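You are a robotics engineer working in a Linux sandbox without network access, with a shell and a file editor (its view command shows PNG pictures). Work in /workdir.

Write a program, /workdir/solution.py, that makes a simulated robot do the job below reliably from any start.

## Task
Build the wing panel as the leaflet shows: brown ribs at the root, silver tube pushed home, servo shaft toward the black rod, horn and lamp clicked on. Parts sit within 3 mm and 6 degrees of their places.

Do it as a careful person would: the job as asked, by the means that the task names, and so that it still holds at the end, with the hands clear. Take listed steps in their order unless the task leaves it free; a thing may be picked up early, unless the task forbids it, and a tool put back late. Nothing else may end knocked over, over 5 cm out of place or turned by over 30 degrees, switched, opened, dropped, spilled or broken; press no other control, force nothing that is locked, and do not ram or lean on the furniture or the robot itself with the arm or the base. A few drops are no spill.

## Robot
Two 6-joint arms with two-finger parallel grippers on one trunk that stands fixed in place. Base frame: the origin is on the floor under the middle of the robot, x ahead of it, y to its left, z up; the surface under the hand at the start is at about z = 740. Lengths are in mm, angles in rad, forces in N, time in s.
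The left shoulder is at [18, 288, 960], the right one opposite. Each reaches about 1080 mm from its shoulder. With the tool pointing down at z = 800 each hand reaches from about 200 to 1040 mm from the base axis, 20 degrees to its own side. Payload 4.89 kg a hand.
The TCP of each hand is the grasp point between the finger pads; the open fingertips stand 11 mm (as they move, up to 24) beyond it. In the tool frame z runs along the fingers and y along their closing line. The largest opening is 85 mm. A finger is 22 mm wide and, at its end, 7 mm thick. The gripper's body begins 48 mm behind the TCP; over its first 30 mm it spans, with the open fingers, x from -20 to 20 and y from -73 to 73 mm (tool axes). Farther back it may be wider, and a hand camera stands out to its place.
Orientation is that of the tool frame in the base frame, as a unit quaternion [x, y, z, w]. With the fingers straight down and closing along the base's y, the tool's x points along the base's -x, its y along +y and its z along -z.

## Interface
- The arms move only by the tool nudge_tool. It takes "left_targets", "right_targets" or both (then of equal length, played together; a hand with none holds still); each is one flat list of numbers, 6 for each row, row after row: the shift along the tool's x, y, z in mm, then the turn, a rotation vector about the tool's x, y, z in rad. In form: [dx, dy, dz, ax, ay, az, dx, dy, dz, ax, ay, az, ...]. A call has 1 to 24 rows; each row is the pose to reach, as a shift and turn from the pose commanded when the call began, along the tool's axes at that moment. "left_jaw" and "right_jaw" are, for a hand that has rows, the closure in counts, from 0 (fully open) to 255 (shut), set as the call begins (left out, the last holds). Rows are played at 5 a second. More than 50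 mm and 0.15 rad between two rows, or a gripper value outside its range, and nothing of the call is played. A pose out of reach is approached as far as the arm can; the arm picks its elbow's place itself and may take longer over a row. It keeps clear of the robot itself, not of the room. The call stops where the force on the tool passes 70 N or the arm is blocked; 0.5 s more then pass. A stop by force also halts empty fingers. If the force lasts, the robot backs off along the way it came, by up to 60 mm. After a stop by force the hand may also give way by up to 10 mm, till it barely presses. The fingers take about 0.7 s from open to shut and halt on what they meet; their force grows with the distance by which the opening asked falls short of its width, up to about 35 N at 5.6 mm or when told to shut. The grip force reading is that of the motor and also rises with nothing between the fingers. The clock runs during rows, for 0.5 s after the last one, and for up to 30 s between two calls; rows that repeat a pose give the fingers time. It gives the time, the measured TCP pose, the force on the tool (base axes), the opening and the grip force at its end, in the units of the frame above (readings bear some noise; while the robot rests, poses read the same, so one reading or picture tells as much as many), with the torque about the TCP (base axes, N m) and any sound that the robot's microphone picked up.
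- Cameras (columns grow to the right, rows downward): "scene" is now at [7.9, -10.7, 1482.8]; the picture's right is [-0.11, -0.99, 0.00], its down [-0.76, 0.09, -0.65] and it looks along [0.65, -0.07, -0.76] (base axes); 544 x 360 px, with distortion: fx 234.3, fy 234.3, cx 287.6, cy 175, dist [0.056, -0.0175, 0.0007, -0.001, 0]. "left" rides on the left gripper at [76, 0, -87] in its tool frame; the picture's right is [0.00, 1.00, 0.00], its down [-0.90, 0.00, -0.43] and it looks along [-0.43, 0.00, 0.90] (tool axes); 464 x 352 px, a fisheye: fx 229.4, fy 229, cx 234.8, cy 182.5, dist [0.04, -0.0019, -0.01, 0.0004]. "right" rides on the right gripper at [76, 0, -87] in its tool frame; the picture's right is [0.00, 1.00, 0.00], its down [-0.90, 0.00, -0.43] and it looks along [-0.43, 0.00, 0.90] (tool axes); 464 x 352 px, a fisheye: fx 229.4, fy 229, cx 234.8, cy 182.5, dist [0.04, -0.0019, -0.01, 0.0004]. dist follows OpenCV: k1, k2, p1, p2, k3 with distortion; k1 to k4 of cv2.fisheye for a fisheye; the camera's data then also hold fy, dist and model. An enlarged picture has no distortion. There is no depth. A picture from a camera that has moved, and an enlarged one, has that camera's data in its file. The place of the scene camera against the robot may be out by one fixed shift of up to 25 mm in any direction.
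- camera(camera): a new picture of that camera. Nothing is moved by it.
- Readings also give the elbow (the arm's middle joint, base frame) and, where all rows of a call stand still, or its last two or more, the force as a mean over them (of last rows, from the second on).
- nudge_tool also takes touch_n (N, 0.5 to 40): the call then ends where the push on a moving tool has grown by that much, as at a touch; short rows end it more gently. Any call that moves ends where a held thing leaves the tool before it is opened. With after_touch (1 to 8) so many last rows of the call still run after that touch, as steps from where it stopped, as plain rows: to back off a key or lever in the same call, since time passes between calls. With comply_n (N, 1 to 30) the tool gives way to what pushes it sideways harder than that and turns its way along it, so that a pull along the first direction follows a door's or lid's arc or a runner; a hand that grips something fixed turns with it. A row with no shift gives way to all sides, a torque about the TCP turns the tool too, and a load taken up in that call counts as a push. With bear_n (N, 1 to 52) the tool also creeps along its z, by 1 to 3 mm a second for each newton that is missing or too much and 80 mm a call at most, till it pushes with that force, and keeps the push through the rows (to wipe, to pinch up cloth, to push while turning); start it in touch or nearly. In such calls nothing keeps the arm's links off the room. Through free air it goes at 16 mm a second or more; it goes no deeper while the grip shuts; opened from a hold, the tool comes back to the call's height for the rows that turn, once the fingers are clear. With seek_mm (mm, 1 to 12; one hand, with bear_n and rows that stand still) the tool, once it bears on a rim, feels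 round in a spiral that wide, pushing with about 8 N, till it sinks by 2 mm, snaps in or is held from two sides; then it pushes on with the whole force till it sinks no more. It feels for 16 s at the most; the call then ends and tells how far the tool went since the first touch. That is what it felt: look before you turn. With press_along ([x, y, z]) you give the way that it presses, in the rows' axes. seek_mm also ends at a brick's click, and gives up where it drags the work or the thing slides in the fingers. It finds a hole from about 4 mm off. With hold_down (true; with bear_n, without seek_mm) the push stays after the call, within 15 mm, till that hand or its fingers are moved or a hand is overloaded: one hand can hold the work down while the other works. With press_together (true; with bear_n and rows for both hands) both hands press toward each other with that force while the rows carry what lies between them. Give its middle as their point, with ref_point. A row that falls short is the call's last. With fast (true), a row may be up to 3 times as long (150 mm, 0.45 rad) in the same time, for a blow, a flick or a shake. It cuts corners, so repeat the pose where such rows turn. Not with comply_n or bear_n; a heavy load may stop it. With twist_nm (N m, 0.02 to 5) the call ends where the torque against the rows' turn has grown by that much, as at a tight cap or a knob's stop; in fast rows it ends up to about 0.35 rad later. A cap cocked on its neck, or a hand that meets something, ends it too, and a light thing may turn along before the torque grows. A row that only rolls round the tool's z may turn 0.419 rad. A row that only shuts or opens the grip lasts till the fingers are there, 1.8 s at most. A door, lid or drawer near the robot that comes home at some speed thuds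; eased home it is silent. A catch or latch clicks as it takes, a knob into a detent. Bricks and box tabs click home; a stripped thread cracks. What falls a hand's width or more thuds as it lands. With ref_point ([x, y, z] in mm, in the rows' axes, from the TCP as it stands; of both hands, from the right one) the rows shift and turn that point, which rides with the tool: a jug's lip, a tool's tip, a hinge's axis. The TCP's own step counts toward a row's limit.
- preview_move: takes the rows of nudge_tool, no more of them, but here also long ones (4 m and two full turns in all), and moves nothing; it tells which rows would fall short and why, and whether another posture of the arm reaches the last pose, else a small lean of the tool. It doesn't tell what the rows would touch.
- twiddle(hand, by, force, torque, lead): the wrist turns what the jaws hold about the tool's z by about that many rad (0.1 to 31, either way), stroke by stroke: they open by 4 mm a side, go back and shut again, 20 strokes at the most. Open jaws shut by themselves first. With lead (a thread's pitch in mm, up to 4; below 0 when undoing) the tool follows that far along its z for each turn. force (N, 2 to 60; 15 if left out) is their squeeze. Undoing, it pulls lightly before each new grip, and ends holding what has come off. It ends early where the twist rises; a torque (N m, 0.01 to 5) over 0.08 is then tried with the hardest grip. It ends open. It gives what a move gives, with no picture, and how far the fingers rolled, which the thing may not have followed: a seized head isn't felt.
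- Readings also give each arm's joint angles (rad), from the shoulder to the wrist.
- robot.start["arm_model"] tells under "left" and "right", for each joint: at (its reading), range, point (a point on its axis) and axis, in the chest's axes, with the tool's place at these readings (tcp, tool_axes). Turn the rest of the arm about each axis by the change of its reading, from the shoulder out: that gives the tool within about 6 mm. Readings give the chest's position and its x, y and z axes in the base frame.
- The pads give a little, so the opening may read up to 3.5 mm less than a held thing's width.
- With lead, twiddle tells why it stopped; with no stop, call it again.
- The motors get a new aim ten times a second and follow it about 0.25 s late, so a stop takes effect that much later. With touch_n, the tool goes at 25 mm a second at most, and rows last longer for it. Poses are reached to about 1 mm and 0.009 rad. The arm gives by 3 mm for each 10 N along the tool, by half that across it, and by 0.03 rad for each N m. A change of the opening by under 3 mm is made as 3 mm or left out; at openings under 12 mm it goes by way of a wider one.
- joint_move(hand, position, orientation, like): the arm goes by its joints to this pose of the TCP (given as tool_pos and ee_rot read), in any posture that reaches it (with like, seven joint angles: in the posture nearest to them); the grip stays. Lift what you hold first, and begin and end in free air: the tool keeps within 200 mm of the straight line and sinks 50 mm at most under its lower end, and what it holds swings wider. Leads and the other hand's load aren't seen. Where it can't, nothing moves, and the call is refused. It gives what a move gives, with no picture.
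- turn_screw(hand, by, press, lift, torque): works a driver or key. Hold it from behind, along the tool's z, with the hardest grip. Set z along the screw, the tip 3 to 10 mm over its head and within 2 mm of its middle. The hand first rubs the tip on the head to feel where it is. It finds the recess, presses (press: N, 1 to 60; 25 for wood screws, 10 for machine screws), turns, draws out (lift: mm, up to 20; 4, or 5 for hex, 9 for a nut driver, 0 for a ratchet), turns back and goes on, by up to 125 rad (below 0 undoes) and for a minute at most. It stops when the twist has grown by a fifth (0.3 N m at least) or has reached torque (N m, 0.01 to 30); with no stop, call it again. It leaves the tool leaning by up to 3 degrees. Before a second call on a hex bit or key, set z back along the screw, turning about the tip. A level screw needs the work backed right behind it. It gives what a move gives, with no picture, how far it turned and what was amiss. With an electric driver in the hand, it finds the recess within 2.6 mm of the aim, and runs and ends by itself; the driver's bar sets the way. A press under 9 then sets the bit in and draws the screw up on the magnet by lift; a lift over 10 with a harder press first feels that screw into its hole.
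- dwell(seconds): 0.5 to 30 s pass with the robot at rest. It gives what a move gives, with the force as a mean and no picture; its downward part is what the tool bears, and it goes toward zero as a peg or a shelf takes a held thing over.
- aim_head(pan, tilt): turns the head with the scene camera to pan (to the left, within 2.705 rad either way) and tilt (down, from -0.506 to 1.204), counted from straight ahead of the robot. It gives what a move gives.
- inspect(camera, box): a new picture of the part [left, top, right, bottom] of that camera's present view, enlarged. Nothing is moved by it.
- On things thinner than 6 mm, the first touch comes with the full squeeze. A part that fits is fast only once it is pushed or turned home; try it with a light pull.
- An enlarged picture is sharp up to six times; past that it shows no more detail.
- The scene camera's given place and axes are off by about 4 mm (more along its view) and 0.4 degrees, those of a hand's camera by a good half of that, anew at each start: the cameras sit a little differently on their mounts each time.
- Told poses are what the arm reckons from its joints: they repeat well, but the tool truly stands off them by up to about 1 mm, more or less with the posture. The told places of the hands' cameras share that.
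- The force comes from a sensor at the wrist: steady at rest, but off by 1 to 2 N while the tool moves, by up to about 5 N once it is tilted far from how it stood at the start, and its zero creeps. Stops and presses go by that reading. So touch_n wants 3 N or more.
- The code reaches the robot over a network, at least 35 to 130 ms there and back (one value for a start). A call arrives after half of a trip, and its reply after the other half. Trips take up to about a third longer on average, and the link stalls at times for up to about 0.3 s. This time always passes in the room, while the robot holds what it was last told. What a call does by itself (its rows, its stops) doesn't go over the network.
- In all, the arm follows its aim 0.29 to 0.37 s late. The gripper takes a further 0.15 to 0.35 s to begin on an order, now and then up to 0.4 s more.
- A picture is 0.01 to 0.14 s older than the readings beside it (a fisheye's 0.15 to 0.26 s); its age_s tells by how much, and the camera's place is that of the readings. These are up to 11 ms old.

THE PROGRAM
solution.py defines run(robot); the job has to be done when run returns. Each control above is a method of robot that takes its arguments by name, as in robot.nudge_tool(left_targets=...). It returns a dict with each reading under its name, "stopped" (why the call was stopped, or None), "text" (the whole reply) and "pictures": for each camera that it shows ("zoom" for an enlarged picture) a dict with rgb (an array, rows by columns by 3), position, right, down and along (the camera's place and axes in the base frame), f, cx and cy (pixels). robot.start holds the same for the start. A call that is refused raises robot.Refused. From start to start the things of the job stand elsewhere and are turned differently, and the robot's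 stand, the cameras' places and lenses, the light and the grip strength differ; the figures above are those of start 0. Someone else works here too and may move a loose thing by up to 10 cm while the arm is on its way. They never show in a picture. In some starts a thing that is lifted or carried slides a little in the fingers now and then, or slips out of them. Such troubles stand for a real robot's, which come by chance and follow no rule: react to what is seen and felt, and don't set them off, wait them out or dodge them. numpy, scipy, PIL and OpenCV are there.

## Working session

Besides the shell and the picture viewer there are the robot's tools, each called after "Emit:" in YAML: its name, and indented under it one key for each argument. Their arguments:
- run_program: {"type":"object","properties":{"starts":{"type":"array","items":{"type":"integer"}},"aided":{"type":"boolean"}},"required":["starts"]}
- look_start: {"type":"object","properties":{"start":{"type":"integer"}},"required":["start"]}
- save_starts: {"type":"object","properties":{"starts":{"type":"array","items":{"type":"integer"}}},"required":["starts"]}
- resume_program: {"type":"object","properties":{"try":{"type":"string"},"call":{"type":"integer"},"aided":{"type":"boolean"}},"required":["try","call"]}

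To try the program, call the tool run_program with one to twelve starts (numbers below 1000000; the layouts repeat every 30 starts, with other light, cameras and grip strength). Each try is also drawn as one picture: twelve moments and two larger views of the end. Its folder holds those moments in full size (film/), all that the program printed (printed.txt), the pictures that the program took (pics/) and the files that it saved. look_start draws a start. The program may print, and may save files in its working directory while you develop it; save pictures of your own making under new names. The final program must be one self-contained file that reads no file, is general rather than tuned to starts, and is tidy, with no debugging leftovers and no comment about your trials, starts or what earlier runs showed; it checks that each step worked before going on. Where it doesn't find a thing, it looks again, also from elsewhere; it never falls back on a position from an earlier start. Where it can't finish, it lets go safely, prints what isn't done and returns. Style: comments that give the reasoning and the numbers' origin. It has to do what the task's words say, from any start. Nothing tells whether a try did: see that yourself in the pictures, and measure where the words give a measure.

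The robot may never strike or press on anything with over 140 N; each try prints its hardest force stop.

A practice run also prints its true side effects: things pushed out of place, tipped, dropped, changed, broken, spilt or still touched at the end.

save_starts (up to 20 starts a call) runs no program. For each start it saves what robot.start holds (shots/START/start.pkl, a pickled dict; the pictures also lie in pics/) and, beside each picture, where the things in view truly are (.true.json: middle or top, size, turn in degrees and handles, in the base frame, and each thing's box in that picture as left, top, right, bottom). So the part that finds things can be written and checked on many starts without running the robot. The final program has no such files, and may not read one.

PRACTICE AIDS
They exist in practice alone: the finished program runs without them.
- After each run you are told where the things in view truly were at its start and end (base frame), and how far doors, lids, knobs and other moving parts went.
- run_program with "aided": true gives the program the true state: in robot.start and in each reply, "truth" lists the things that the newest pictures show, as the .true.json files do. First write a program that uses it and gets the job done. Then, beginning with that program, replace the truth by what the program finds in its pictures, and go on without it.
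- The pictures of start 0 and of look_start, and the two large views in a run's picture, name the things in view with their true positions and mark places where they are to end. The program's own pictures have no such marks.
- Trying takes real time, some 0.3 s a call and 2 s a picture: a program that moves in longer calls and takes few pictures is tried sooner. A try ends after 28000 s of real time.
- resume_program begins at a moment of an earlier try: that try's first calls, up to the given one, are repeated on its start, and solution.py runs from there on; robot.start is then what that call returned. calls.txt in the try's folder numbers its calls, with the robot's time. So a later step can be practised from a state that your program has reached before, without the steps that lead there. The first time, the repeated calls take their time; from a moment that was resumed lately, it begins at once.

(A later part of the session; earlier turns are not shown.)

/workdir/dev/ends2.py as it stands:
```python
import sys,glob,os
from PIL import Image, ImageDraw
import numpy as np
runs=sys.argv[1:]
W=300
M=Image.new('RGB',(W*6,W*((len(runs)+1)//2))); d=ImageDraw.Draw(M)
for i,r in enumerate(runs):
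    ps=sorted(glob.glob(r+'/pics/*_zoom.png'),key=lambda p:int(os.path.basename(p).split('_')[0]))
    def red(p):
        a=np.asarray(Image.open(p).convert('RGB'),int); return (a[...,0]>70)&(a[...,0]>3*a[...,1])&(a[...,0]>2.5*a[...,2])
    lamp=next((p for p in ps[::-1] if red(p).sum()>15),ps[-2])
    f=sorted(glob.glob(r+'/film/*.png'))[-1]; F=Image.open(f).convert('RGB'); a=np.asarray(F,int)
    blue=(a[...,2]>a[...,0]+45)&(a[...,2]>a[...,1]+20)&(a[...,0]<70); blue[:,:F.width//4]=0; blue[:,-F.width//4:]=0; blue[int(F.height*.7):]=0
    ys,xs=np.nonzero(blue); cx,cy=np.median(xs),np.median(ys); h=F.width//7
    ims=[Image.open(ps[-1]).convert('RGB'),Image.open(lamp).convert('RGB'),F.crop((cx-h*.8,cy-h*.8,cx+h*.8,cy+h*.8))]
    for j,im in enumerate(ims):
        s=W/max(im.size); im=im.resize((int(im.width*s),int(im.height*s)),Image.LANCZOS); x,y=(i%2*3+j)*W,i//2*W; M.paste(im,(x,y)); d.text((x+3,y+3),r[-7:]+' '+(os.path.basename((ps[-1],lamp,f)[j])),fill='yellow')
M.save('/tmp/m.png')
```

Emit:
run_program:
  starts: [72,73,74,75,76,77]

```text
start 72: the program ran to its end; ended at 817 s after 633 calls; force stops 0; side effects: none; picture: runs/064_start72/film.png
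truly, at the start (base frame, mm): spruce spar middle [580.0, 79.0, 757.0], turned -87.0 degrees; spruce spar middle [614.0, 81.0, 757.0], turned -87.0 degrees; spruce spar middle [647.0, 83.0, 757.0], turned -87.0 degrees; plywood rib middle [854.0, -291.0, 759.0], turned -86.0 degrees; plywood rib middle [847.0, -201.0, 759.0], turned -86.0 degrees; plywood rib middle [858.0, -351.0, 759.0], turned -86.0 degrees; balsa rib middle [844.0, -172.0, 759.0], turned -86.0 degrees; balsa rib middle [851.0, -261.0, 759.0], turned -86.0 degrees; balsa rib middle [856.0, -321.0, 759.0], turned -86.0 degrees; balsa rib middle [849.0, -231.0, 759.0], turned -86.0 degrees; white wing tip middle [679.0, -232.0, 757.0], turned -10.0 degrees; carbon rod middle [811.0, 450.0, 757.0], turned 10.0 degrees; aluminium joiner tube middle [818.0, 415.0, 758.0], turned 10.0 degrees; trailing edge strip middle [803.0, 493.0, 756.0], turned 10.0 degrees; servo mount middle [726.0, 573.0, 747.0], turned -87.0 degrees; aileron servo middle [605.0, 350.0, 757.0], turned -68.0 degrees
truly, at the end (base frame, mm): spruce spar middle [829.0, 101.0, 787.0], turned -90.0 degrees; spruce spar middle [769.0, 103.0, 795.0], turned -90.0 degrees; spruce spar middle [768.0, 102.0, 773.0], turned -90.0 degrees; plywood rib middle [793.0, 220.0, 784.0], turned -90.0 degrees; plywood rib middle [793.0, 265.0, 784.0], turned -90.0 degrees; plywood rib middle [793.0, 175.0, 784.0], turned -90.0 degrees; balsa rib middle [793.0, 130.0, 784.0], turned -90.0 degrees; balsa rib middle [794.0, 15.0, 784.0], turned -90.0 degrees; balsa rib middle [794.0, -25.0, 784.0], turned -90.0 degrees; balsa rib middle [793.0, 85.0, 784.0], turned -90.0 degrees; white wing tip middle [794.0, -71.0, 787.0], turned -90.0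 degrees; carbon rod middle [723.0, 102.0, 788.0], turned -90.0 degrees; aluminium joiner tube middle [790.0, 225.0, 783.0], turned 90.0 degrees; trailing edge strip middle [891.0, 108.0, 772.0], turned -90.0 degrees; servo mount middle [799.0, 50.0, 793.0], turned -90.0 degrees; aileron servo middle [800.0, 50.0, 797.0], turned 0.0 degrees
The wing panel is built.

start 73: the program ran to its end; ended at 973 s after 705 calls; force stops 0; side effects: none; picture: runs/064_start73/film.png
truly, at the start (base frame, mm): spruce spar middle [439.0, 96.0, 757.0], turned -91.0 degrees; spruce spar middle [473.0, 96.0, 757.0], turned -91.0 degrees; spruce spar middle [507.0, 95.0, 757.0], turned -91.0 degrees; plywood rib middle [757.0, -304.0, 759.0], turned -106.0 degrees; plywood rib middle [781.0, -218.0, 759.0], turned -106.0 degrees; plywood rib middle [740.0, -362.0, 759.0], turned -106.0 degrees; balsa rib middle [790.0, -189.0, 759.0], turned -106.0 degrees; balsa rib middle [765.0, -275.0, 759.0], turned -106.0 degrees; balsa rib middle [749.0, -333.0, 759.0], turned -106.0 degrees; balsa rib middle [773.0, -247.0, 759.0], turned -106.0 degrees; white wing tip middle [516.0, -192.0, 757.0], turned 23.0 degrees; carbon rod middle [609.0, 510.0, 757.0], turned 6.0 degrees; aluminium joiner tube middle [613.0, 475.0, 758.0], turned 6.0 degrees; trailing edge strip middle [605.0, 553.0, 756.0], turned 6.0 degrees; servo mount middle [497.0, 398.0, 747.0], turned 165.0 degrees; aileron servo middle [560.0, 315.0, 757.0], turned -79.0 degrees
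truly, at the end (base frame, mm): spruce spar middle [678.0, 101.0, 787.0], turned -90.0 degrees; spruce spar middle [618.0, 101.0, 795.0], turned -90.0 degrees; spruce spar middle [618.0, 102.0, 773.0], turned -90.0 degrees; plywood rib middle [642.0, 220.0, 784.0], turned -90.0 degrees; plywood rib middle [643.0, 265.0, 784.0], turned -90.0 degrees; plywood rib middle [643.0, 175.0, 784.0], turned -90.0 degrees; balsa rib middle [643.0, 130.0, 784.0], turned -90.0 degrees; balsa rib middle [643.0, 15.0, 784.0], turned -90.0 degrees; balsa rib middle [644.0, -25.0, 784.0], turned -90.0 degrees; balsa rib middle [643.0, 85.0, 784.0], turned -90.0 degrees; white wing tip middle [644.0, -72.0, 787.0], turned -90.0 degrees; carbon rod middle [572.0, 102.0, 788.0], turned -90.0 degrees; aluminium joiner tube middle [640.0, 226.0, 783.0], turned 90.0 degrees; trailing edge strip middle [741.0, 107.0, 772.0], turned -90.0 degrees; servo mount middle [649.0, 49.0, 793.0], turned -90.0 degrees; aileron servo middle [649.0, 49.0, 797.0], turned 0.0 degrees
lamp: the fingers did not close on the lamp
The wing panel is built.

start 74: the program ran to its end; ended at 875 s after 641 calls; force stops 0; side effects: none; picture: runs/064_start74/film.png
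truly, at the start (base frame, mm): spruce spar middle [382.0, 118.0, 757.0], turned -85.0 degrees; spruce spar middle [416.0, 121.0, 757.0], turned -85.0 degrees; spruce spar middle [449.0, 124.0, 757.0], turned -85.0 degrees; plywood rib middle [660.0, -296.0, 759.0], turned -78.0 degrees; plywood rib middle [642.0, -208.0, 759.0], turned -78.0 degrees; plywood rib middle [673.0, -355.0, 759.0], turned -78.0 degrees; balsa rib middle [636.0, -178.0, 759.0], turned -78.0 degrees; balsa rib middle [654.0, -267.0, 759.0], turned -78.0 degrees; balsa rib middle [666.0, -325.0, 759.0], turned -78.0 degrees; balsa rib middle [648.0, -237.0, 759.0], turned -78.0 degrees; white wing tip middle [429.0, -292.0, 757.0], turned -106.0 degrees; carbon rod middle [535.0, 492.0, 757.0], turned 12.0 degrees; aluminium joiner tube middle [542.0, 457.0, 758.0], turned 12.0 degrees; trailing edge strip middle [526.0, 534.0, 756.0], turned 12.0 degrees; servo mount middle [409.0, 387.0, 747.0], turned -9.0 degrees; aileron servo middle [632.0, 355.0, 757.0], turned 87.0 degrees
truly, at the end (base frame, mm): spruce spar middle [629.0, 101.0, 787.0], turned -90.0 degrees; spruce spar middle [569.0, 101.0, 795.0], turned -90.0 degrees; spruce spar middle [568.0, 102.0, 773.0], turned -90.0 degrees; plywood rib middle [594.0, 220.0, 784.0], turned -90.0 degrees; plywood rib middle [594.0, 265.0, 784.0], turned -90.0 degrees; plywood rib middle [594.0, 175.0, 784.0], turned -90.0 degrees; balsa rib middle [594.0, 130.0, 784.0], turned -90.0 degrees; balsa rib middle [593.0, 15.0, 784.0], turned -90.0 degrees; balsa rib middle [593.0, -25.0, 784.0], turned -90.0 degrees; balsa rib middle [593.0, 85.0, 784.0], turned -90.0 degrees; white wing tip middle [593.0, -72.0, 787.0], turned -90.0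 degrees; carbon rod middle [523.0, 102.0, 788.0], turned -90.0 degrees; aluminium joiner tube middle [591.0, 225.0, 783.0], turned 90.0 degrees; trailing edge strip middle [691.0, 108.0, 772.0], turned -90.0 degrees; servo mount middle [599.0, 49.0, 793.0], turned -90.0 degrees; aileron servo middle [600.0, 49.0, 797.0], turned 0.0 degrees
The wing panel is built.

start 75: the program ran to its end; ended at 1174 s after 754 calls; force stops 0; side effects: none; picture: runs/064_start75/film.png
truly, at the start (base frame, mm): spruce spar middle [484.0, 53.0, 757.0], turned -90.0 degrees; spruce spar middle [518.0, 54.0, 757.0], turned -90.0 degrees; spruce spar middle [552.0, 54.0, 757.0], turned -90.0 degrees; plywood rib middle [759.0, -342.0, 759.0], turned -51.0 degrees; plywood rib middle [702.0, -271.0, 759.0], turned -51.0 degrees; plywood rib middle [796.0, -388.0, 759.0], turned -51.0 degrees; balsa rib middle [684.0, -248.0, 759.0], turned -51.0 degrees; balsa rib middle [740.0, -318.0, 759.0], turned -51.0 degrees; balsa rib middle [778.0, -365.0, 759.0], turned -51.0 degrees; balsa rib middle [721.0, -295.0, 759.0], turned -51.0 degrees; white wing tip middle [548.0, -293.0, 757.0], turned -154.0 degrees; carbon rod middle [661.0, 442.0, 757.0], turned 7.0 degrees; aluminium joiner tube middle [666.0, 406.0, 758.0], turned 7.0 degrees; trailing edge strip middle [656.0, 485.0, 756.0], turned 7.0 degrees; servo mount middle [609.0, 305.0, 747.0], turned -173.0 degrees; aileron servo middle [734.0, 326.0, 757.0], turned 114.0 degrees
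truly, at the end (base frame, mm): spruce spar middle [728.0, 51.0, 787.0], turned -90.0 degrees; spruce spar middle [668.0, 52.0, 795.0], turned -90.0 degrees; spruce spar middle [668.0, 52.0, 773.0], turned -90.0 degrees; plywood rib middle [694.0, 170.0, 784.0], turned -90.0 degrees; plywood rib middle [693.0, 215.0, 784.0], turned -90.0 degrees; plywood rib middle [694.0, 125.0, 784.0], turned -90.0 degrees; balsa rib middle [694.0, 80.0, 784.0], turned -90.0 degrees; balsa rib middle [693.0, -34.0, 784.0], turned -90.0 degrees; balsa rib middle [693.0, -75.0, 784.0], turned -90.0 degrees; balsa rib middle [694.0, 35.0, 784.0], turned -90.0 degrees; white wing tip middle [693.0, -121.0, 787.0], turned -90.0 degrees; carbon rod middle [622.0, 52.0, 788.0], turned -90.0 degrees; aluminium joiner tube middle [690.0, 176.0, 783.0], turned 91.0 degrees; trailing edge strip middle [792.0, 58.0, 772.0], turned -90.0 degrees; servo mount middle [699.0, 1.0, 793.0], turned -90.0 degrees; aileron servo middle [699.0, 1.0, 797.0], turned 0.0 degrees
The wing panel is built.

start 76: the program ran to its end; ended at 842 s after 640 calls; force stops 0; side effects: none; picture: runs/064_start76/film.png
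truly, at the start (base frame, mm): spruce spar middle [389.0, 75.0, 757.0], turned -94.0 degrees; spruce spar middle [423.0, 73.0, 757.0], turned -94.0 degrees; spruce spar middle [457.0, 70.0, 757.0], turned -94.0 degrees; plywood rib middle [636.0, -327.0, 759.0], turned -89.0 degrees; plywood rib middle [634.0, -237.0, 759.0], turned -89.0 degrees; plywood rib middle [638.0, -387.0, 759.0], turned -89.0 degrees; balsa rib middle [633.0, -208.0, 759.0], turned -89.0 degrees; balsa rib middle [636.0, -297.0, 759.0], turned -89.0 degrees; balsa rib middle [637.0, -357.0, 759.0], turned -89.0 degrees; balsa rib middle [635.0, -267.0, 759.0], turned -89.0 degrees; white wing tip middle [459.0, -306.0, 757.0], turned 44.0 degrees; carbon rod middle [670.0, 427.0, 757.0], turned 14.0 degrees; aluminium joiner tube middle [679.0, 392.0, 758.0], turned 14.0 degrees; trailing edge strip middle [660.0, 469.0, 756.0], turned 14.0 degrees; servo mount middle [796.0, 262.0, 747.0], turned 26.0 degrees; aileron servo middle [567.0, 306.0, 757.0], turned 91.0 degrees
truly, at the end (base frame, mm): spruce spar middle [628.0, 50.0, 787.0], turned -90.0 degrees; spruce spar middle [568.0, 51.0, 795.0], turned -90.0 degrees; spruce spar middle [568.0, 52.0, 773.0], turned -90.0 degrees; plywood rib middle [592.0, 170.0, 784.0], turned -90.0 degrees; plywood rib middle [592.0, 215.0, 784.0], turned -90.0 degrees; plywood rib middle [592.0, 125.0, 784.0], turned -90.0 degrees; balsa rib middle [593.0, 80.0, 784.0], turned -90.0 degrees; balsa rib middle [593.0, -35.0, 784.0], turned -90.0 degrees; balsa rib middle [593.0, -75.0, 784.0], turned -90.0 degrees; balsa rib middle [593.0, 35.0, 784.0], turned -90.0 degrees; white wing tip middle [593.0, -122.0, 787.0], turned -90.0 degrees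; carbon rod middle [521.0, 51.0, 788.0], turned -90.0 degrees; aluminium joiner tube middle [589.0, 176.0, 783.0], turned 90.0 degrees; trailing edge strip middle [691.0, 58.0, 772.0], turned -90.0 degrees; servo mount middle [598.0, -1.0, 793.0], turned -90.0 degrees; aileron servo middle [599.0, -1.0, 797.0], turned 0.0 degrees
The wing panel is built.

start 77: the program ran to its end; ended at 912 s after 668 calls; force stops 0; side effects: none; picture: runs/064_start77/film.png
truly, at the start (base frame, mm): spruce spar middle [540.0, 178.0, 757.0], turned -87.0 degrees; spruce spar middle [574.0, 179.0, 757.0], turned -87.0 degrees; spruce spar middle [608.0, 181.0, 757.0], turned -87.0 degrees; plywood rib middle [783.0, -219.0, 759.0], turned -88.0 degrees; plywood rib middle [780.0, -129.0, 759.0], turned -88.0 degrees; plywood rib middle [785.0, -279.0, 759.0], turned -88.0 degrees; balsa rib middle [779.0, -99.0, 759.0], turned -88.0 degrees; balsa rib middle [782.0, -189.0, 759.0], turned -88.0 degrees; balsa rib middle [784.0, -249.0, 759.0], turned -88.0 degrees; balsa rib middle [781.0, -159.0, 759.0], turned -88.0 degrees; white wing tip middle [578.0, -181.0, 757.0], turned 41.0 degrees; carbon rod middle [789.0, 576.0, 757.0], turned -13.0 degrees; aluminium joiner tube middle [781.0, 541.0, 758.0], turned -13.0 degrees; trailing edge strip middle [799.0, 618.0, 756.0], turned -13.0 degrees; servo mount middle [846.0, 416.0, 747.0], turned 5.0 degrees; aileron servo middle [693.0, 400.0, 757.0], turned -4.0 degrees
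truly, at the end (base frame, mm): spruce spar middle [778.0, 151.0, 787.0], turned -90.0 degrees; spruce spar middle [718.0, 151.0, 795.0], turned -90.0 degrees; spruce spar middle [718.0, 152.0, 773.0], turned -90.0 degrees; plywood rib middle [743.0, 270.0, 784.0], turned -90.0 degrees; plywood rib middle [743.0, 315.0, 784.0], turned -90.0 degrees; plywood rib middle [743.0, 225.0, 784.0], turned -90.0 degrees; balsa rib middle [743.0, 180.0, 784.0], turned -90.0 degrees; balsa rib middle [743.0, 66.0, 784.0], turned -90.0 degrees; balsa rib middle [743.0, 25.0, 784.0], turned -90.0 degrees; balsa rib middle [743.0, 135.0, 784.0], turned -90.0 degrees; white wing tip middle [744.0, -21.0, 787.0], turned -90.0 degrees; carbon rod middle [672.0, 152.0, 788.0], turned -90.0 degrees; aluminium joiner tube middle [739.0, 275.0, 783.0], turned -90.0 degrees; trailing edge strip middle [841.0, 159.0, 772.0], turned -90.0 degrees; servo mount middle [749.0, 100.0, 793.0], turned -90.0 degrees; aileron servo middle [749.0, 100.0, 797.0], turned 0.0 degrees
The wing panel is built.
```

```bash
cd /workdir && cmp solution.py dev/final_v9.py && echo same && ls runs | tail -12 && python dev/ends2.py runs/064_start7* && ls -la /tmp/m.png
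```

```text
same
062_start67
062_start68
062_start69
062_start70
062_start71
063_start32
064_start72
064_start73
064_start74
064_start75
064_start76
064_start77
-rw-r--r-- 1 agent agent 1502189 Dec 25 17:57 /tmp/m.png
```

View /tmp/m.png

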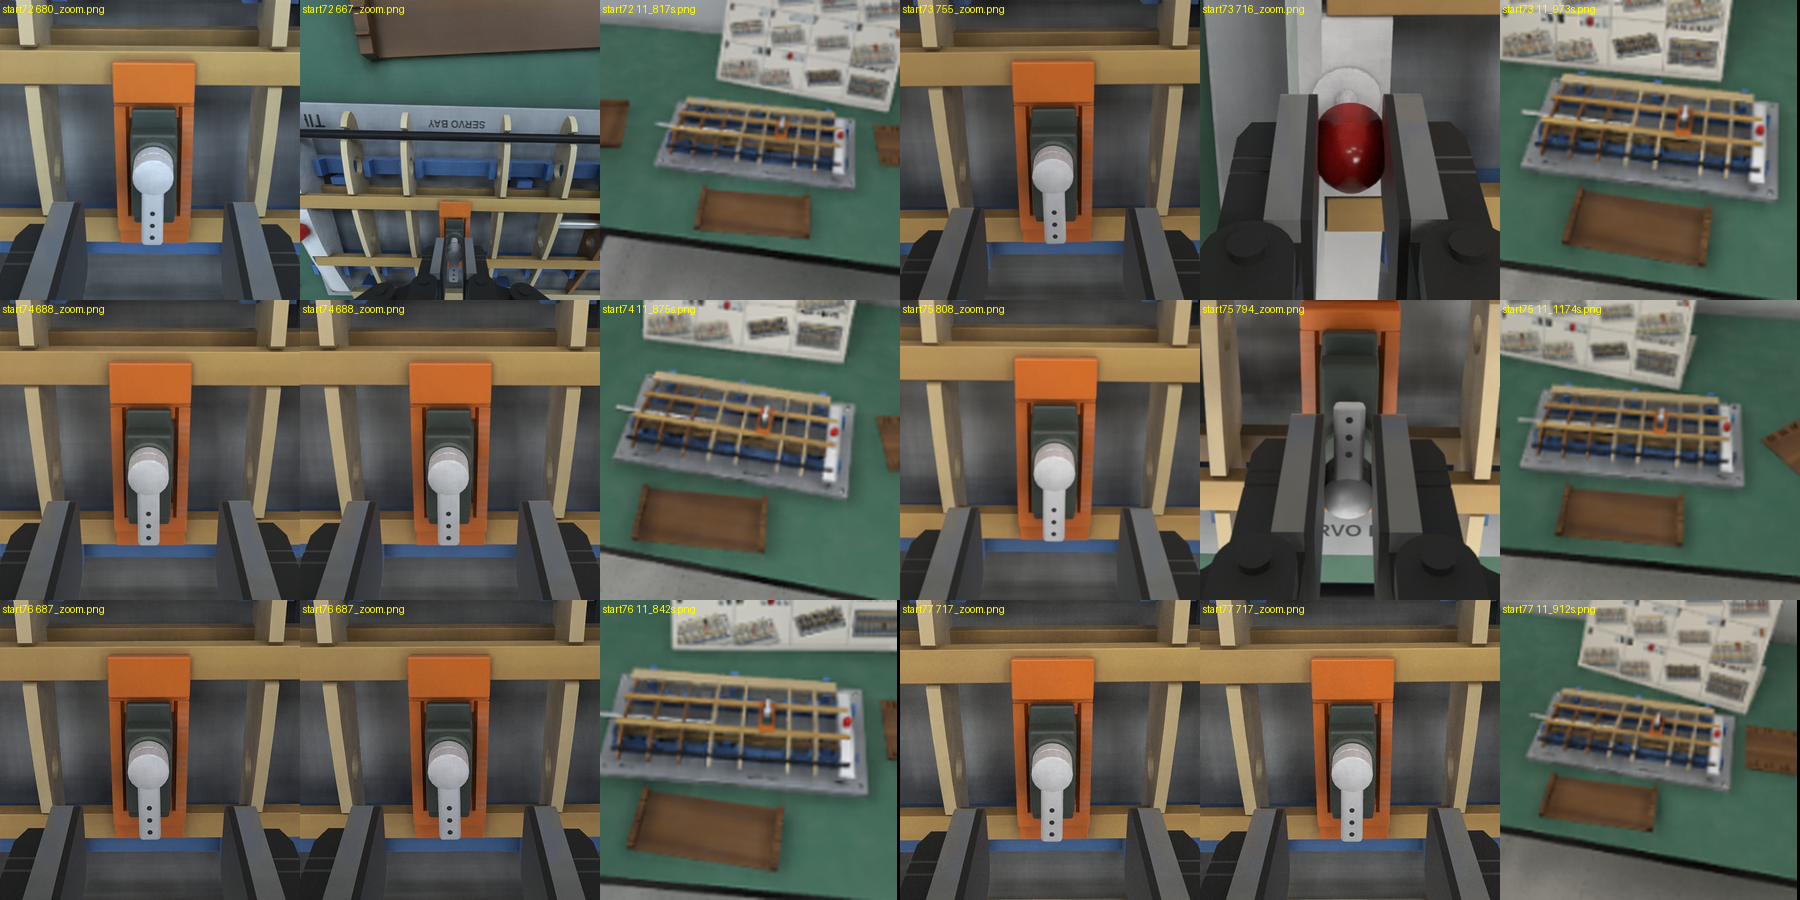

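Emit:
run_program:
  starts: [78,79,80,81,82,83]

```text
start 78: the program ran to its end; ended at 945 s after 675 calls; force stops 0; side effects: none; picture: runs/065_start78/film.png
truly, at the start (base frame, mm): spruce spar middle [421.0, 14.0, 757.0], turned -89.0 degrees; spruce spar middle [455.0, 15.0, 757.0], turned -89.0 degrees; spruce spar middle [489.0, 15.0, 757.0], turned -89.0 degrees; plywood rib middle [674.0, -384.0, 759.0], turned -86.0 degrees; plywood rib middle [668.0, -294.0, 759.0], turned -86.0 degrees; plywood rib middle [678.0, -444.0, 759.0], turned -86.0 degrees; balsa rib middle [666.0, -264.0, 759.0], turned -86.0 degrees; balsa rib middle [672.0, -354.0, 759.0], turned -86.0 degrees; balsa rib middle [676.0, -414.0, 759.0], turned -86.0 degrees; balsa rib middle [670.0, -324.0, 759.0], turned -86.0 degrees; white wing tip middle [485.0, -351.0, 757.0], turned 67.0 degrees; carbon rod middle [670.0, 393.0, 757.0], turned 3.0 degrees; aluminium joiner tube middle [672.0, 357.0, 758.0], turned 3.0 degrees; trailing edge strip middle [668.0, 436.0, 756.0], turned 3.0 degrees; servo mount middle [855.0, 169.0, 747.0], turned -27.0 degrees; aileron servo middle [657.0, 249.0, 757.0], turned -134.0 degrees
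truly, at the end (base frame, mm): spruce spar middle [679.0, 1.0, 787.0], turned -90.0 degrees; spruce spar middle [618.0, 1.0, 795.0], turned -90.0 degrees; spruce spar middle [618.0, 2.0, 773.0], turned -90.0 degrees; plywood rib middle [643.0, 120.0, 784.0], turned -90.0 degrees; plywood rib middle [643.0, 165.0, 784.0], turned -90.0 degrees; plywood rib middle [643.0, 75.0, 784.0], turned -90.0 degrees; balsa rib middle [643.0, 30.0, 784.0], turned -90.0 degrees; balsa rib middle [644.0, -85.0, 784.0], turned -90.0 degrees; balsa rib middle [644.0, -125.0, 784.0], turned -90.0 degrees; balsa rib middle [643.0, -15.0, 784.0], turned -90.0 degrees; white wing tip middle [644.0, -172.0, 787.0], turned -90.0 degrees; carbon rod middle [572.0, 2.0, 788.0], turned -90.0 degrees; aluminium joiner tube middle [640.0, 126.0, 783.0], turned 90.0 degrees; trailing edge strip middle [741.0, 8.0, 772.0], turned -90.0 degrees; servo mount middle [649.0, -50.0, 793.0], turned -90.0 degrees; aileron servo middle [650.0, -51.0, 797.0], turned 0.0 degrees
servo mount: the fingers did not close on the servo mount
The wing panel is built.

start 79: the program ran to its end; ended at 923 s after 659 calls; force stops 0; side effects: none; picture: runs/065_start79/film.png
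truly, at the start (base frame, mm): spruce spar middle [472.0, 82.0, 757.0], turned -90.0 degrees; spruce spar middle [506.0, 82.0, 757.0], turned -90.0 degrees; spruce spar middle [540.0, 82.0, 757.0], turned -90.0 degrees; plywood rib middle [742.0, -292.0, 759.0], turned -120.0 degrees; plywood rib middle [786.0, -214.0, 759.0], turned -120.0 degrees; plywood rib middle [712.0, -344.0, 759.0], turned -120.0 degrees; balsa rib middle [801.0, -188.0, 759.0], turned -120.0 degrees; balsa rib middle [757.0, -266.0, 759.0], turned -120.0 degrees; balsa rib middle [727.0, -318.0, 759.0], turned -120.0 degrees; balsa rib middle [772.0, -240.0, 759.0], turned -120.0 degrees; white wing tip middle [522.0, -274.0, 757.0], turned 151.0 degrees; carbon rod middle [726.0, 492.0, 757.0], turned -15.0 degrees; aluminium joiner tube middle [717.0, 458.0, 758.0], turned -15.0 degrees; trailing edge strip middle [737.0, 534.0, 756.0], turned -15.0 degrees; servo mount middle [791.0, 348.0, 747.0], turned 70.0 degrees; aileron servo middle [639.0, 317.0, 757.0], turned 65.0 degrees
truly, at the end (base frame, mm): spruce spar middle [728.0, 101.0, 787.0], turned -90.0 degrees; spruce spar middle [667.0, 101.0, 795.0], turned -90.0 degrees; spruce spar middle [668.0, 102.0, 773.0], turned -90.0 degrees; plywood rib middle [692.0, 220.0, 784.0], turned -90.0 degrees; plywood rib middle [692.0, 265.0, 784.0], turned -90.0 degrees; plywood rib middle [692.0, 175.0, 784.0], turned -90.0 degrees; balsa rib middle [693.0, 130.0, 784.0], turned -90.0 degrees; balsa rib middle [693.0, 15.0, 784.0], turned -90.0 degrees; balsa rib middle [693.0, -25.0, 784.0], turned -90.0 degrees; balsa rib middle [693.0, 85.0, 784.0], turned -90.0 degrees; white wing tip middle [693.0, -72.0, 787.0], turned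 -90.0 degrees; carbon rod middle [622.0, 101.0, 788.0], turned -90.0 degrees; aluminium joiner tube middle [689.0, 225.0, 783.0], turned -90.0 degrees; trailing edge strip middle [792.0, 108.0, 772.0], turned -90.0 degrees; servo mount middle [697.0, 49.0, 793.0], turned -90.0 degrees; aileron servo middle [698.0, 49.0, 797.0], turned 0.0 degrees
The wing panel is built.

start 80: the program ran to its end; ended at 938 s after 699 calls; force stops 0; side effects: none; picture: runs/065_start80/film.png
truly, at the start (base frame, mm): spruce spar middle [433.0, 42.0, 757.0], turned -93.0 degrees; spruce spar middle [467.0, 40.0, 757.0], turned -93.0 degrees; spruce spar middle [501.0, 38.0, 757.0], turned -93.0 degrees; plywood rib middle [683.0, -313.0, 759.0], turned -87.0 degrees; plywood rib middle [679.0, -223.0, 759.0], turned -87.0 degrees; plywood rib middle [686.0, -373.0, 759.0], turned -87.0 degrees; balsa rib middle [677.0, -193.0, 759.0], turned -87.0 degrees; balsa rib middle [681.0, -283.0, 759.0], turned -87.0 degrees; balsa rib middle [684.0, -343.0, 759.0], turned -87.0 degrees; balsa rib middle [680.0, -253.0, 759.0], turned -87.0 degrees; white wing tip middle [532.0, -379.0, 757.0], turned 18.0 degrees; carbon rod middle [665.0, 461.0, 757.0], turned -20.0 degrees; aluminium joiner tube middle [653.0, 427.0, 758.0], turned -20.0 degrees; trailing edge strip middle [680.0, 501.0, 756.0], turned -20.0 degrees; servo mount middle [460.0, 349.0, 747.0], turned 55.0 degrees; aileron servo middle [544.0, 333.0, 757.0], turned -46.0 degrees
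truly, at the end (base frame, mm): spruce spar middle [678.0, 52.0, 787.0], turned -90.0 degrees; spruce spar middle [618.0, 52.0, 795.0], turned -90.0 degrees; spruce spar middle [618.0, 52.0, 773.0], turned -90.0 degrees; plywood rib middle [643.0, 171.0, 784.0], turned -90.0 degrees; plywood rib middle [643.0, 216.0, 784.0], turned -90.0 degrees; plywood rib middle [642.0, 125.0, 784.0], turned -90.0 degrees; balsa rib middle [643.0, 80.0, 784.0], turned -90.0 degrees; balsa rib middle [643.0, -35.0, 784.0], turned -90.0 degrees; balsa rib middle [643.0, -75.0, 784.0], turned -90.0 degrees; balsa rib middle [643.0, 35.0, 784.0], turned -90.0 degrees; white wing tip middle [643.0, -121.0, 787.0], turned -90.0 degrees; carbon rod middle [572.0, 53.0, 788.0], turned -90.0 degrees; aluminium joiner tube middle [639.0, 177.0, 783.0], turned 90.0 degrees; trailing edge strip middle [741.0, 58.0, 772.0], turned -90.0 degrees; servo mount middle [648.0, 0.0, 793.0], turned -90.0 degrees; aileron servo middle [648.0, -1.0, 797.0], turned 0.0 degrees
rib 5: the balsa rib slipped out of the fingers
rib 5: the right arm was stopped: stopped in row 1 (right hand): the held thing left the tool; the commanded pose is now the measured one
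The wing panel is built.

start 81: the program ran to its end; ended at 908 s after 666 calls; force stops 0; side effects: none; picture: runs/065_start81/film.png
truly, at the start (base frame, mm): spruce spar middle [441.0, 15.0, 757.0], turned -89.0 degrees; spruce spar middle [475.0, 16.0, 757.0], turned -89.0 degrees; spruce spar middle [509.0, 17.0, 757.0], turned -89.0 degrees; plywood rib middle [681.0, -369.0, 759.0], turned -84.0 degrees; plywood rib middle [671.0, -280.0, 759.0], turned -84.0 degrees; plywood rib middle [688.0, -429.0, 759.0], turned -84.0 degrees; balsa rib middle [668.0, -250.0, 759.0], turned -84.0 degrees; balsa rib middle [678.0, -340.0, 759.0], turned -84.0 degrees; balsa rib middle [685.0, -399.0, 759.0], turned -84.0 degrees; balsa rib middle [675.0, -310.0, 759.0], turned -84.0 degrees; white wing tip middle [501.0, -384.0, 757.0], turned -137.0 degrees; carbon rod middle [669.0, 431.0, 757.0], turned 2.0 degrees; aluminium joiner tube middle [670.0, 395.0, 758.0], turned 2.0 degrees; trailing edge strip middle [668.0, 474.0, 756.0], turned 2.0 degrees; servo mount middle [834.0, 304.0, 747.0], turned 143.0 degrees; aileron servo middle [605.0, 318.0, 757.0], turned 32.0 degrees
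truly, at the end (base frame, mm): spruce spar middle [678.0, 1.0, 787.0], turned -90.0 degrees; spruce spar middle [618.0, 2.0, 795.0], turned -90.0 degrees; spruce spar middle [618.0, 2.0, 773.0], turned -90.0 degrees; plywood rib middle [643.0, 120.0, 784.0], turned -90.0 degrees; plywood rib middle [643.0, 165.0, 784.0], turned -90.0 degrees; plywood rib middle [643.0, 75.0, 784.0], turned -90.0 degrees; balsa rib middle [643.0, 30.0, 784.0], turned -90.0 degrees; balsa rib middle [643.0, -85.0, 784.0], turned -90.0 degrees; balsa rib middle [643.0, -125.0, 784.0], turned -90.0 degrees; balsa rib middle [643.0, -15.0, 784.0], turned -90.0 degrees; white wing tip middle [644.0, -171.0, 787.0], turned -90.0 degrees; carbon rod middle [572.0, 2.0, 788.0], turned -90.0 degrees; aluminium joiner tube middle [639.0, 126.0, 783.0], turned 90.0 degrees; trailing edge strip middle [741.0, 9.0, 772.0], turned -90.0 degrees; servo mount middle [647.0, -50.0, 793.0], turned -90.0 degrees; aileron servo middle [648.0, -51.0, 797.0], turned 0.0 degrees
servo mount: the fingers did not close on the servo mount
The wing panel is built.

start 82: the program ran to its end; ended at 899 s after 644 calls; force stops 0; side effects: none; picture: runs/065_start82/film.png
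truly, at the start (base frame, mm): spruce spar middle [474.0, 55.0, 757.0], turned -89.0 degrees; spruce spar middle [508.0, 56.0, 757.0], turned -89.0 degrees; spruce spar middle [542.0, 57.0, 757.0], turned -89.0 degrees; plywood rib middle [746.0, -402.0, 759.0], turned -84.0 degrees; plywood rib middle [737.0, -313.0, 759.0], turned -84.0 degrees; plywood rib middle [752.0, -462.0, 759.0], turned -84.0 degrees; balsa rib middle [734.0, -283.0, 759.0], turned -84.0 degrees; balsa rib middle [743.0, -373.0, 759.0], turned -84.0 degrees; balsa rib middle [749.0, -432.0, 759.0], turned -84.0 degrees; balsa rib middle [740.0, -343.0, 759.0], turned -84.0 degrees; white wing tip middle [549.0, -307.0, 757.0], turned -14.0 degrees; carbon rod middle [644.0, 412.0, 757.0], turned 1.0 degrees; aluminium joiner tube middle [645.0, 376.0, 758.0], turned 1.0 degrees; trailing edge strip middle [643.0, 455.0, 756.0], turned 1.0 degrees; servo mount middle [776.0, 275.0, 747.0], turned 54.0 degrees; aileron servo middle [551.0, 277.0, 757.0], turned 140.0 degrees
truly, at the end (base frame, mm): spruce spar middle [728.0, 1.0, 787.0], turned -90.0 degrees; spruce spar middle [668.0, 1.0, 795.0], turned -90.0 degrees; spruce spar middle [668.0, 2.0, 773.0], turned -90.0 degrees; plywood rib middle [693.0, 120.0, 784.0], turned -90.0 degrees; plywood rib middle [693.0, 165.0, 784.0], turned -90.0 degrees; plywood rib middle [693.0, 75.0, 784.0], turned -90.0 degrees; balsa rib middle [693.0, 30.0, 784.0], turned -90.0 degrees; balsa rib middle [694.0, -85.0, 784.0], turned -90.0 degrees; balsa rib middle [694.0, -125.0, 784.0], turned -90.0 degrees; balsa rib middle [694.0, -15.0, 784.0], turned -90.0 degrees; white wing tip middle [694.0, -172.0, 787.0], turned -90.0 degrees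; carbon rod middle [622.0, 1.0, 788.0], turned -90.0 degrees; aluminium joiner tube middle [690.0, 125.0, 783.0], turned 90.0 degrees; trailing edge strip middle [792.0, 8.0, 772.0], turned -90.0 degrees; servo mount middle [699.0, -50.0, 793.0], turned -90.0 degrees; aileron servo middle [699.0, -51.0, 797.0], turned 0.0 degrees
The wing panel is built.

start 83: the program ran to its end; ended at 919 s after 636 calls; force stops 0; side effects: none; picture: runs/065_start83/film.png
truly, at the start (base frame, mm): spruce spar middle [533.0, -6.0, 757.0], turned -85.0 degrees; spruce spar middle [567.0, -2.0, 757.0], turned -85.0 degrees; spruce spar middle [600.0, 1.0, 757.0], turned -85.0 degrees; plywood rib middle [759.0, -388.0, 759.0], turned -94.0 degrees; plywood rib middle [765.0, -298.0, 759.0], turned -94.0 degrees; plywood rib middle [756.0, -447.0, 759.0], turned -94.0 degrees; balsa rib middle [767.0, -268.0, 759.0], turned -94.0 degrees; balsa rib middle [761.0, -358.0, 759.0], turned -94.0 degrees; balsa rib middle [758.0, -417.0, 759.0], turned -94.0 degrees; balsa rib middle [763.0, -328.0, 759.0], turned -94.0 degrees; white wing tip middle [756.0, -543.0, 757.0], turned -75.0 degrees; carbon rod middle [816.0, 385.0, 757.0], turned 1.0 degrees; aluminium joiner tube middle [816.0, 349.0, 758.0], turned 1.0 degrees; trailing edge strip middle [815.0, 428.0, 756.0], turned 1.0 degrees; servo mount middle [756.0, 488.0, 747.0], turned -79.0 degrees; aileron servo middle [678.0, 217.0, 757.0], turned 57.0 degrees
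truly, at the end (base frame, mm): spruce spar middle [778.0, 1.0, 787.0], turned -90.0 degrees; spruce spar middle [718.0, 1.0, 795.0], turned -90.0 degrees; spruce spar middle [718.0, 2.0, 773.0], turned -90.0 degrees; plywood rib middle [742.0, 120.0, 784.0], turned -90.0 degrees; plywood rib middle [742.0, 165.0, 784.0], turned -90.0 degrees; plywood rib middle [743.0, 75.0, 784.0], turned -90.0 degrees; balsa rib middle [743.0, 30.0, 784.0], turned -90.0 degrees; balsa rib middle [743.0, -85.0, 784.0], turned -90.0 degrees; balsa rib middle [743.0, -125.0, 784.0], turned -90.0 degrees; balsa rib middle [743.0, -15.0, 784.0], turned -90.0 degrees; white wing tip middle [743.0, -172.0, 787.0], turned -90.0 degrees; carbon rod middle [672.0, 1.0, 788.0], turned -90.0 degrees; aluminium joiner tube middle [739.0, 125.0, 783.0], turned 91.0 degrees; trailing edge strip middle [841.0, 9.0, 772.0], turned -90.0 degrees; servo mount middle [748.0, -51.0, 793.0], turned -90.0 degrees; aileron servo middle [748.0, -51.0, 797.0], turned 0.0 degrees
The wing panel is built.
```

```bash
cd /workdir && python dev/ends2.py runs/065_start* && for d in runs/065_start*; do echo $d; cat $d/printed.txt; done; ls runs/065_start80 runs/065_start80/film; wc -l solution.py
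```

```text
runs/065_start78
servo mount: the fingers did not close on the servo mount
The wing panel is built.
runs/065_start79
The wing panel is built.
runs/065_start80
rib 5: the balsa rib slipped out of the fingers
rib 5: the right arm was stopped: stopped in row 1 (right hand): the held thing left the tool; the commanded pose is now the measured one
The wing panel is built.
runs/065_start81
servo mount: the fingers did not close on the servo mount
The wing panel is built.
runs/065_start82
The wing panel is built.
runs/065_start83
The wing panel is built.
runs/065_start80:
calls.txt
film
film.png
pics
printed.txt
solution.py

runs/065_start80/film:
00_0s.png
01_32s.png
02_81s.png
03_121s.png
04_172s.png
05_215s.png
06_315s.png
07_389s.png
08_533s.png
09_735s.png
10_818s.png
11_938s.png
2447 solution.py
```

View /tmp/m.png

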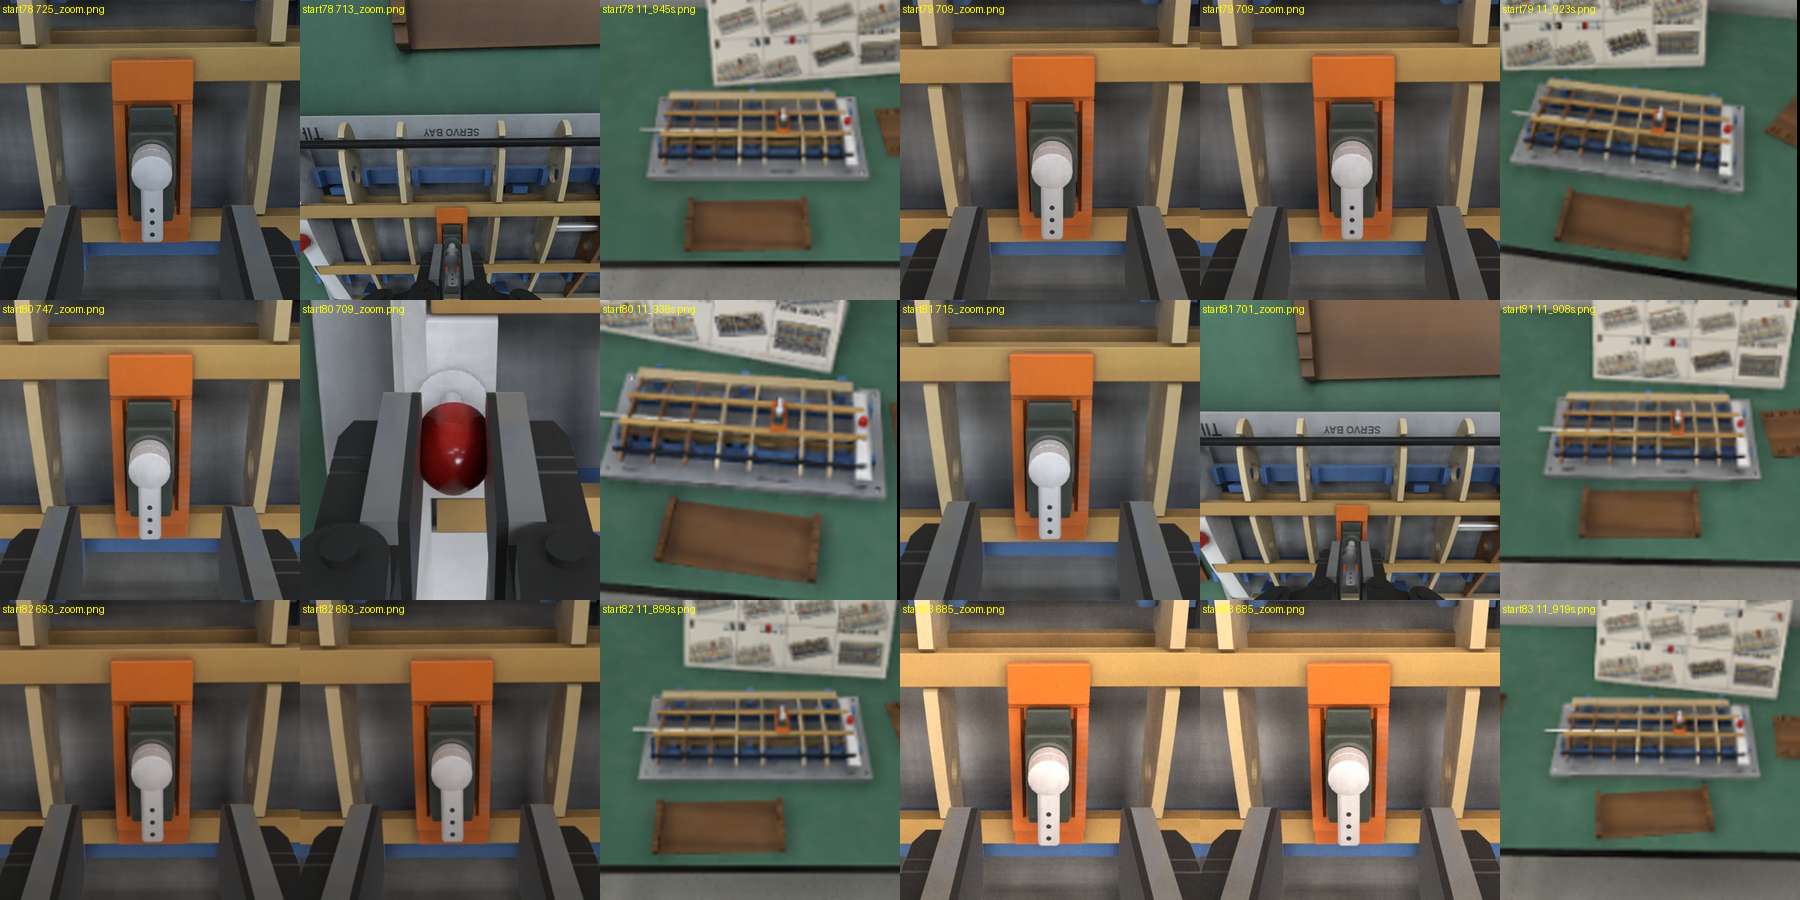

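```bash
cd /workdir && head -c 1500 runs/065_start78/calls.txt; echo; echo ...; grep -n "did not close" -B30 -A12 solution.py | head -120
```

```text
1 1.1 s nudge_tool
2 4.3 s nudge_tool
3 5.4 s nudge_tool
4 7.7 s nudge_tool
5 8.9 s aim_head
6 9.0 s camera
7 9.1 s inspect
8 9.7 s inspect
9 11.0 s aim_head
10 11.1 s camera
11 14.8 s nudge_tool
12 14.9 s inspect
13 18.3 s nudge_tool
14 18.4 s inspect
15 22.1 s nudge_tool
16 22.2 s inspect
17 24.3 s nudge_tool
18 24.4 s inspect
19 27.9 s nudge_tool
20 28.0 s inspect
21 29.3 s nudge_tool
22 32.8 s nudge_tool
23 36.4 s nudge_tool
24 36.5 s inspect
25 39.8 s nudge_tool
26 39.9 s inspect
27 43.6 s nudge_tool
28 43.7 s inspect
29 45.8 s nudge_tool
30 45.9 s inspect
31 49.4 s nudge_tool
32 49.5 s inspect
33 50.8 s nudge_tool
34 54.5 s nudge_tool
35 54.7 s inspect
36 54.8 s inspect
37 55.0 s inspect
38 55.1 s inspect
39 55.2 s inspect
40 55.4 s inspect
41 55.5 s inspect
42 55.7 s inspect
43 81.0 s joint_move
44 86.6 s nudge_tool
45 88.6 s nudge_tool
46 88.8 s inspect
47 89.7 s joint_move
48 91.0 s nudge_tool
49 92.2 s nudge_tool
50 92.3 s inspect
51 96.5 s joint_move
52 97.7 s nudge_tool
53 98.8 s nudge_tool
54 100.6 s nudge_tool
55 102.2 s nudge_tool
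56 103.1 s nudge_tool
57 104.3 s nudge_tool
58 105.5 s nudge_tool
59 106.4 s joint_move
60 107.8 s nudge_tool
61 109.1 s nudge_tool
62 110.2 s nudge_tool
63 110.3 s inspect
64 110.6 s inspect
65 112.4 s nudge_tool
66 112.7 s inspect
67 112.9 s inspect
68 114.8 s nudge_tool
69 117.6 s nudge_tool
70 119.4 s nudge_tool
71 121.0 s nudge_tool
72 122.0 s nudge_tool
73 123.3 s nudge_tool
74 123.4 s inspect
75 123.7 s inspect
76 125.4 s nudge
...
2019-        raise Trouble(f'the {part.kind.name} was not found')
2020-
2021-    @staticmethod
2022-    def stood_up(hold):
2023-        """The hold on a rib that was taken askew and has stood up on its lower edge as the fingers closed."""
2024-        across = hold.tool[:3, 1] * np.sign(hold.grip.tool[1, 1])
2025-        pose = pivoted(hold.pose, carry(hold.pose, RIB.middle), arc(hold.pose[:3, 1], across))
2026-        pose = raised(pose, RIB.bottom(hold.pose) - RIB.bottom(pose))
2027-        return Hold(hold.arm, replace(hold.grip, tool=inv(pose) @ hold.tool, width=4, fitting=True), pose)
2028-
2029-    def grasp(self, part, hold):
2030-        """Goes in from the standoff and closes the fingers on the part."""
2031-        arm, tool = hold.arm, hold.tool
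2032-        arm.feel(tool, 5, 4)
2033-        if norm((arm.tool - tool)[:3, 3]) > 2.4:
2034-            self.failed_grips.append(tool[:3, 3])
2035-            part.unsure = True
2036-            raise Trouble(f'the fingers met something on their way to the {part.kind.name}')
2037-        if self.room(gripper(round(hold.grip.width)), raised(tool, -1.5), part) < 0:
2038-            # So shallow a grip cannot spare the arm's error of about 1 mm: the fingertips feel for the floor.
2039-            arm.feel(raised(tool, -3), 3, 0.7)
2040-        miss = untwist(inv(tool) @ arm.tool)
2041-        arm.set_fingers(0)
2042-        if part.shape is RIB and abs(arm.width - 4) < 1 and 0.2 < abs(hold.grip.tool[1, 1]) < 0.9:
2043-            hold = self.stood_up(hold)
2044-        # The pads give by up to 3.5 mm.
2045-        if not max(1.5, hold.grip.width - 4.5) < arm.width < hold.grip.width + 2:
2046-            arm.set_fingers(hold.opening)
2047-            self.failed_grips.append(tool[:3, 3])
2048-            part.lose(part.pose)
2049:            raise Trouble(f'the fingers did not close on the {part.kind.name}')
2050-        # The fingers centre and align the part; only along their faces does it keep the offset that it had.
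2051-        part.berth, part.snags = part.pose, 0
2052-        arm.held, arm.grip = part, replace(hold.grip, tool=hold.grip.tool @ twist(miss * (1, 0, 1, 0, 1, 0)))
2053-        part.pose = arm.load
2054-
2055-    @staticmethod
2056-    def release(hold):
2057-        """Opens the fingers and backs them away."""
2058-        arm = hold.arm
2059-        arm.held.pose, arm.held = arm.load, None
2060-        arm.set_fingers(hold.opening)
2061-        arm.back_off(50)
```

```bash
cd /workdir && grep -n -i "left the tool\|thud" runs/064_start7*/calls.txt runs/065_start*/calls.txt | cut -c1-260 | head -30; cat dev/sheet.py
```

```text
import sys,glob,os
from PIL import Image, ImageDraw
r=sys.argv[1]; a,b=int(sys.argv[2]),int(sys.argv[3]); cols=int(sys.argv[4]) if len(sys.argv)>4 else 6; W=int(sys.argv[5]) if len(sys.argv)>5 else 220
ps=sorted(glob.glob(r+'/pics/*.png'),key=lambda p:int(os.path.basename(p).split('_')[0]))
ps=[p for p in ps if a<=int(os.path.basename(p).split('_')[0])<=b]
M=Image.new('RGB',(W*cols,W*((len(ps)+cols-1)//cols)))
d=ImageDraw.Draw(M)
for i,p in enumerate(ps):
    im=Image.open(p).convert('RGB'); im.thumbnail((W,W)); x,y=i%cols*W,i//cols*W; M.paste(im,(x,y)); d.text((x+3,y+3),os.path.basename(p)[:-4],fill='yellow')
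M.save('/tmp/m.png'); print(len(ps))
```

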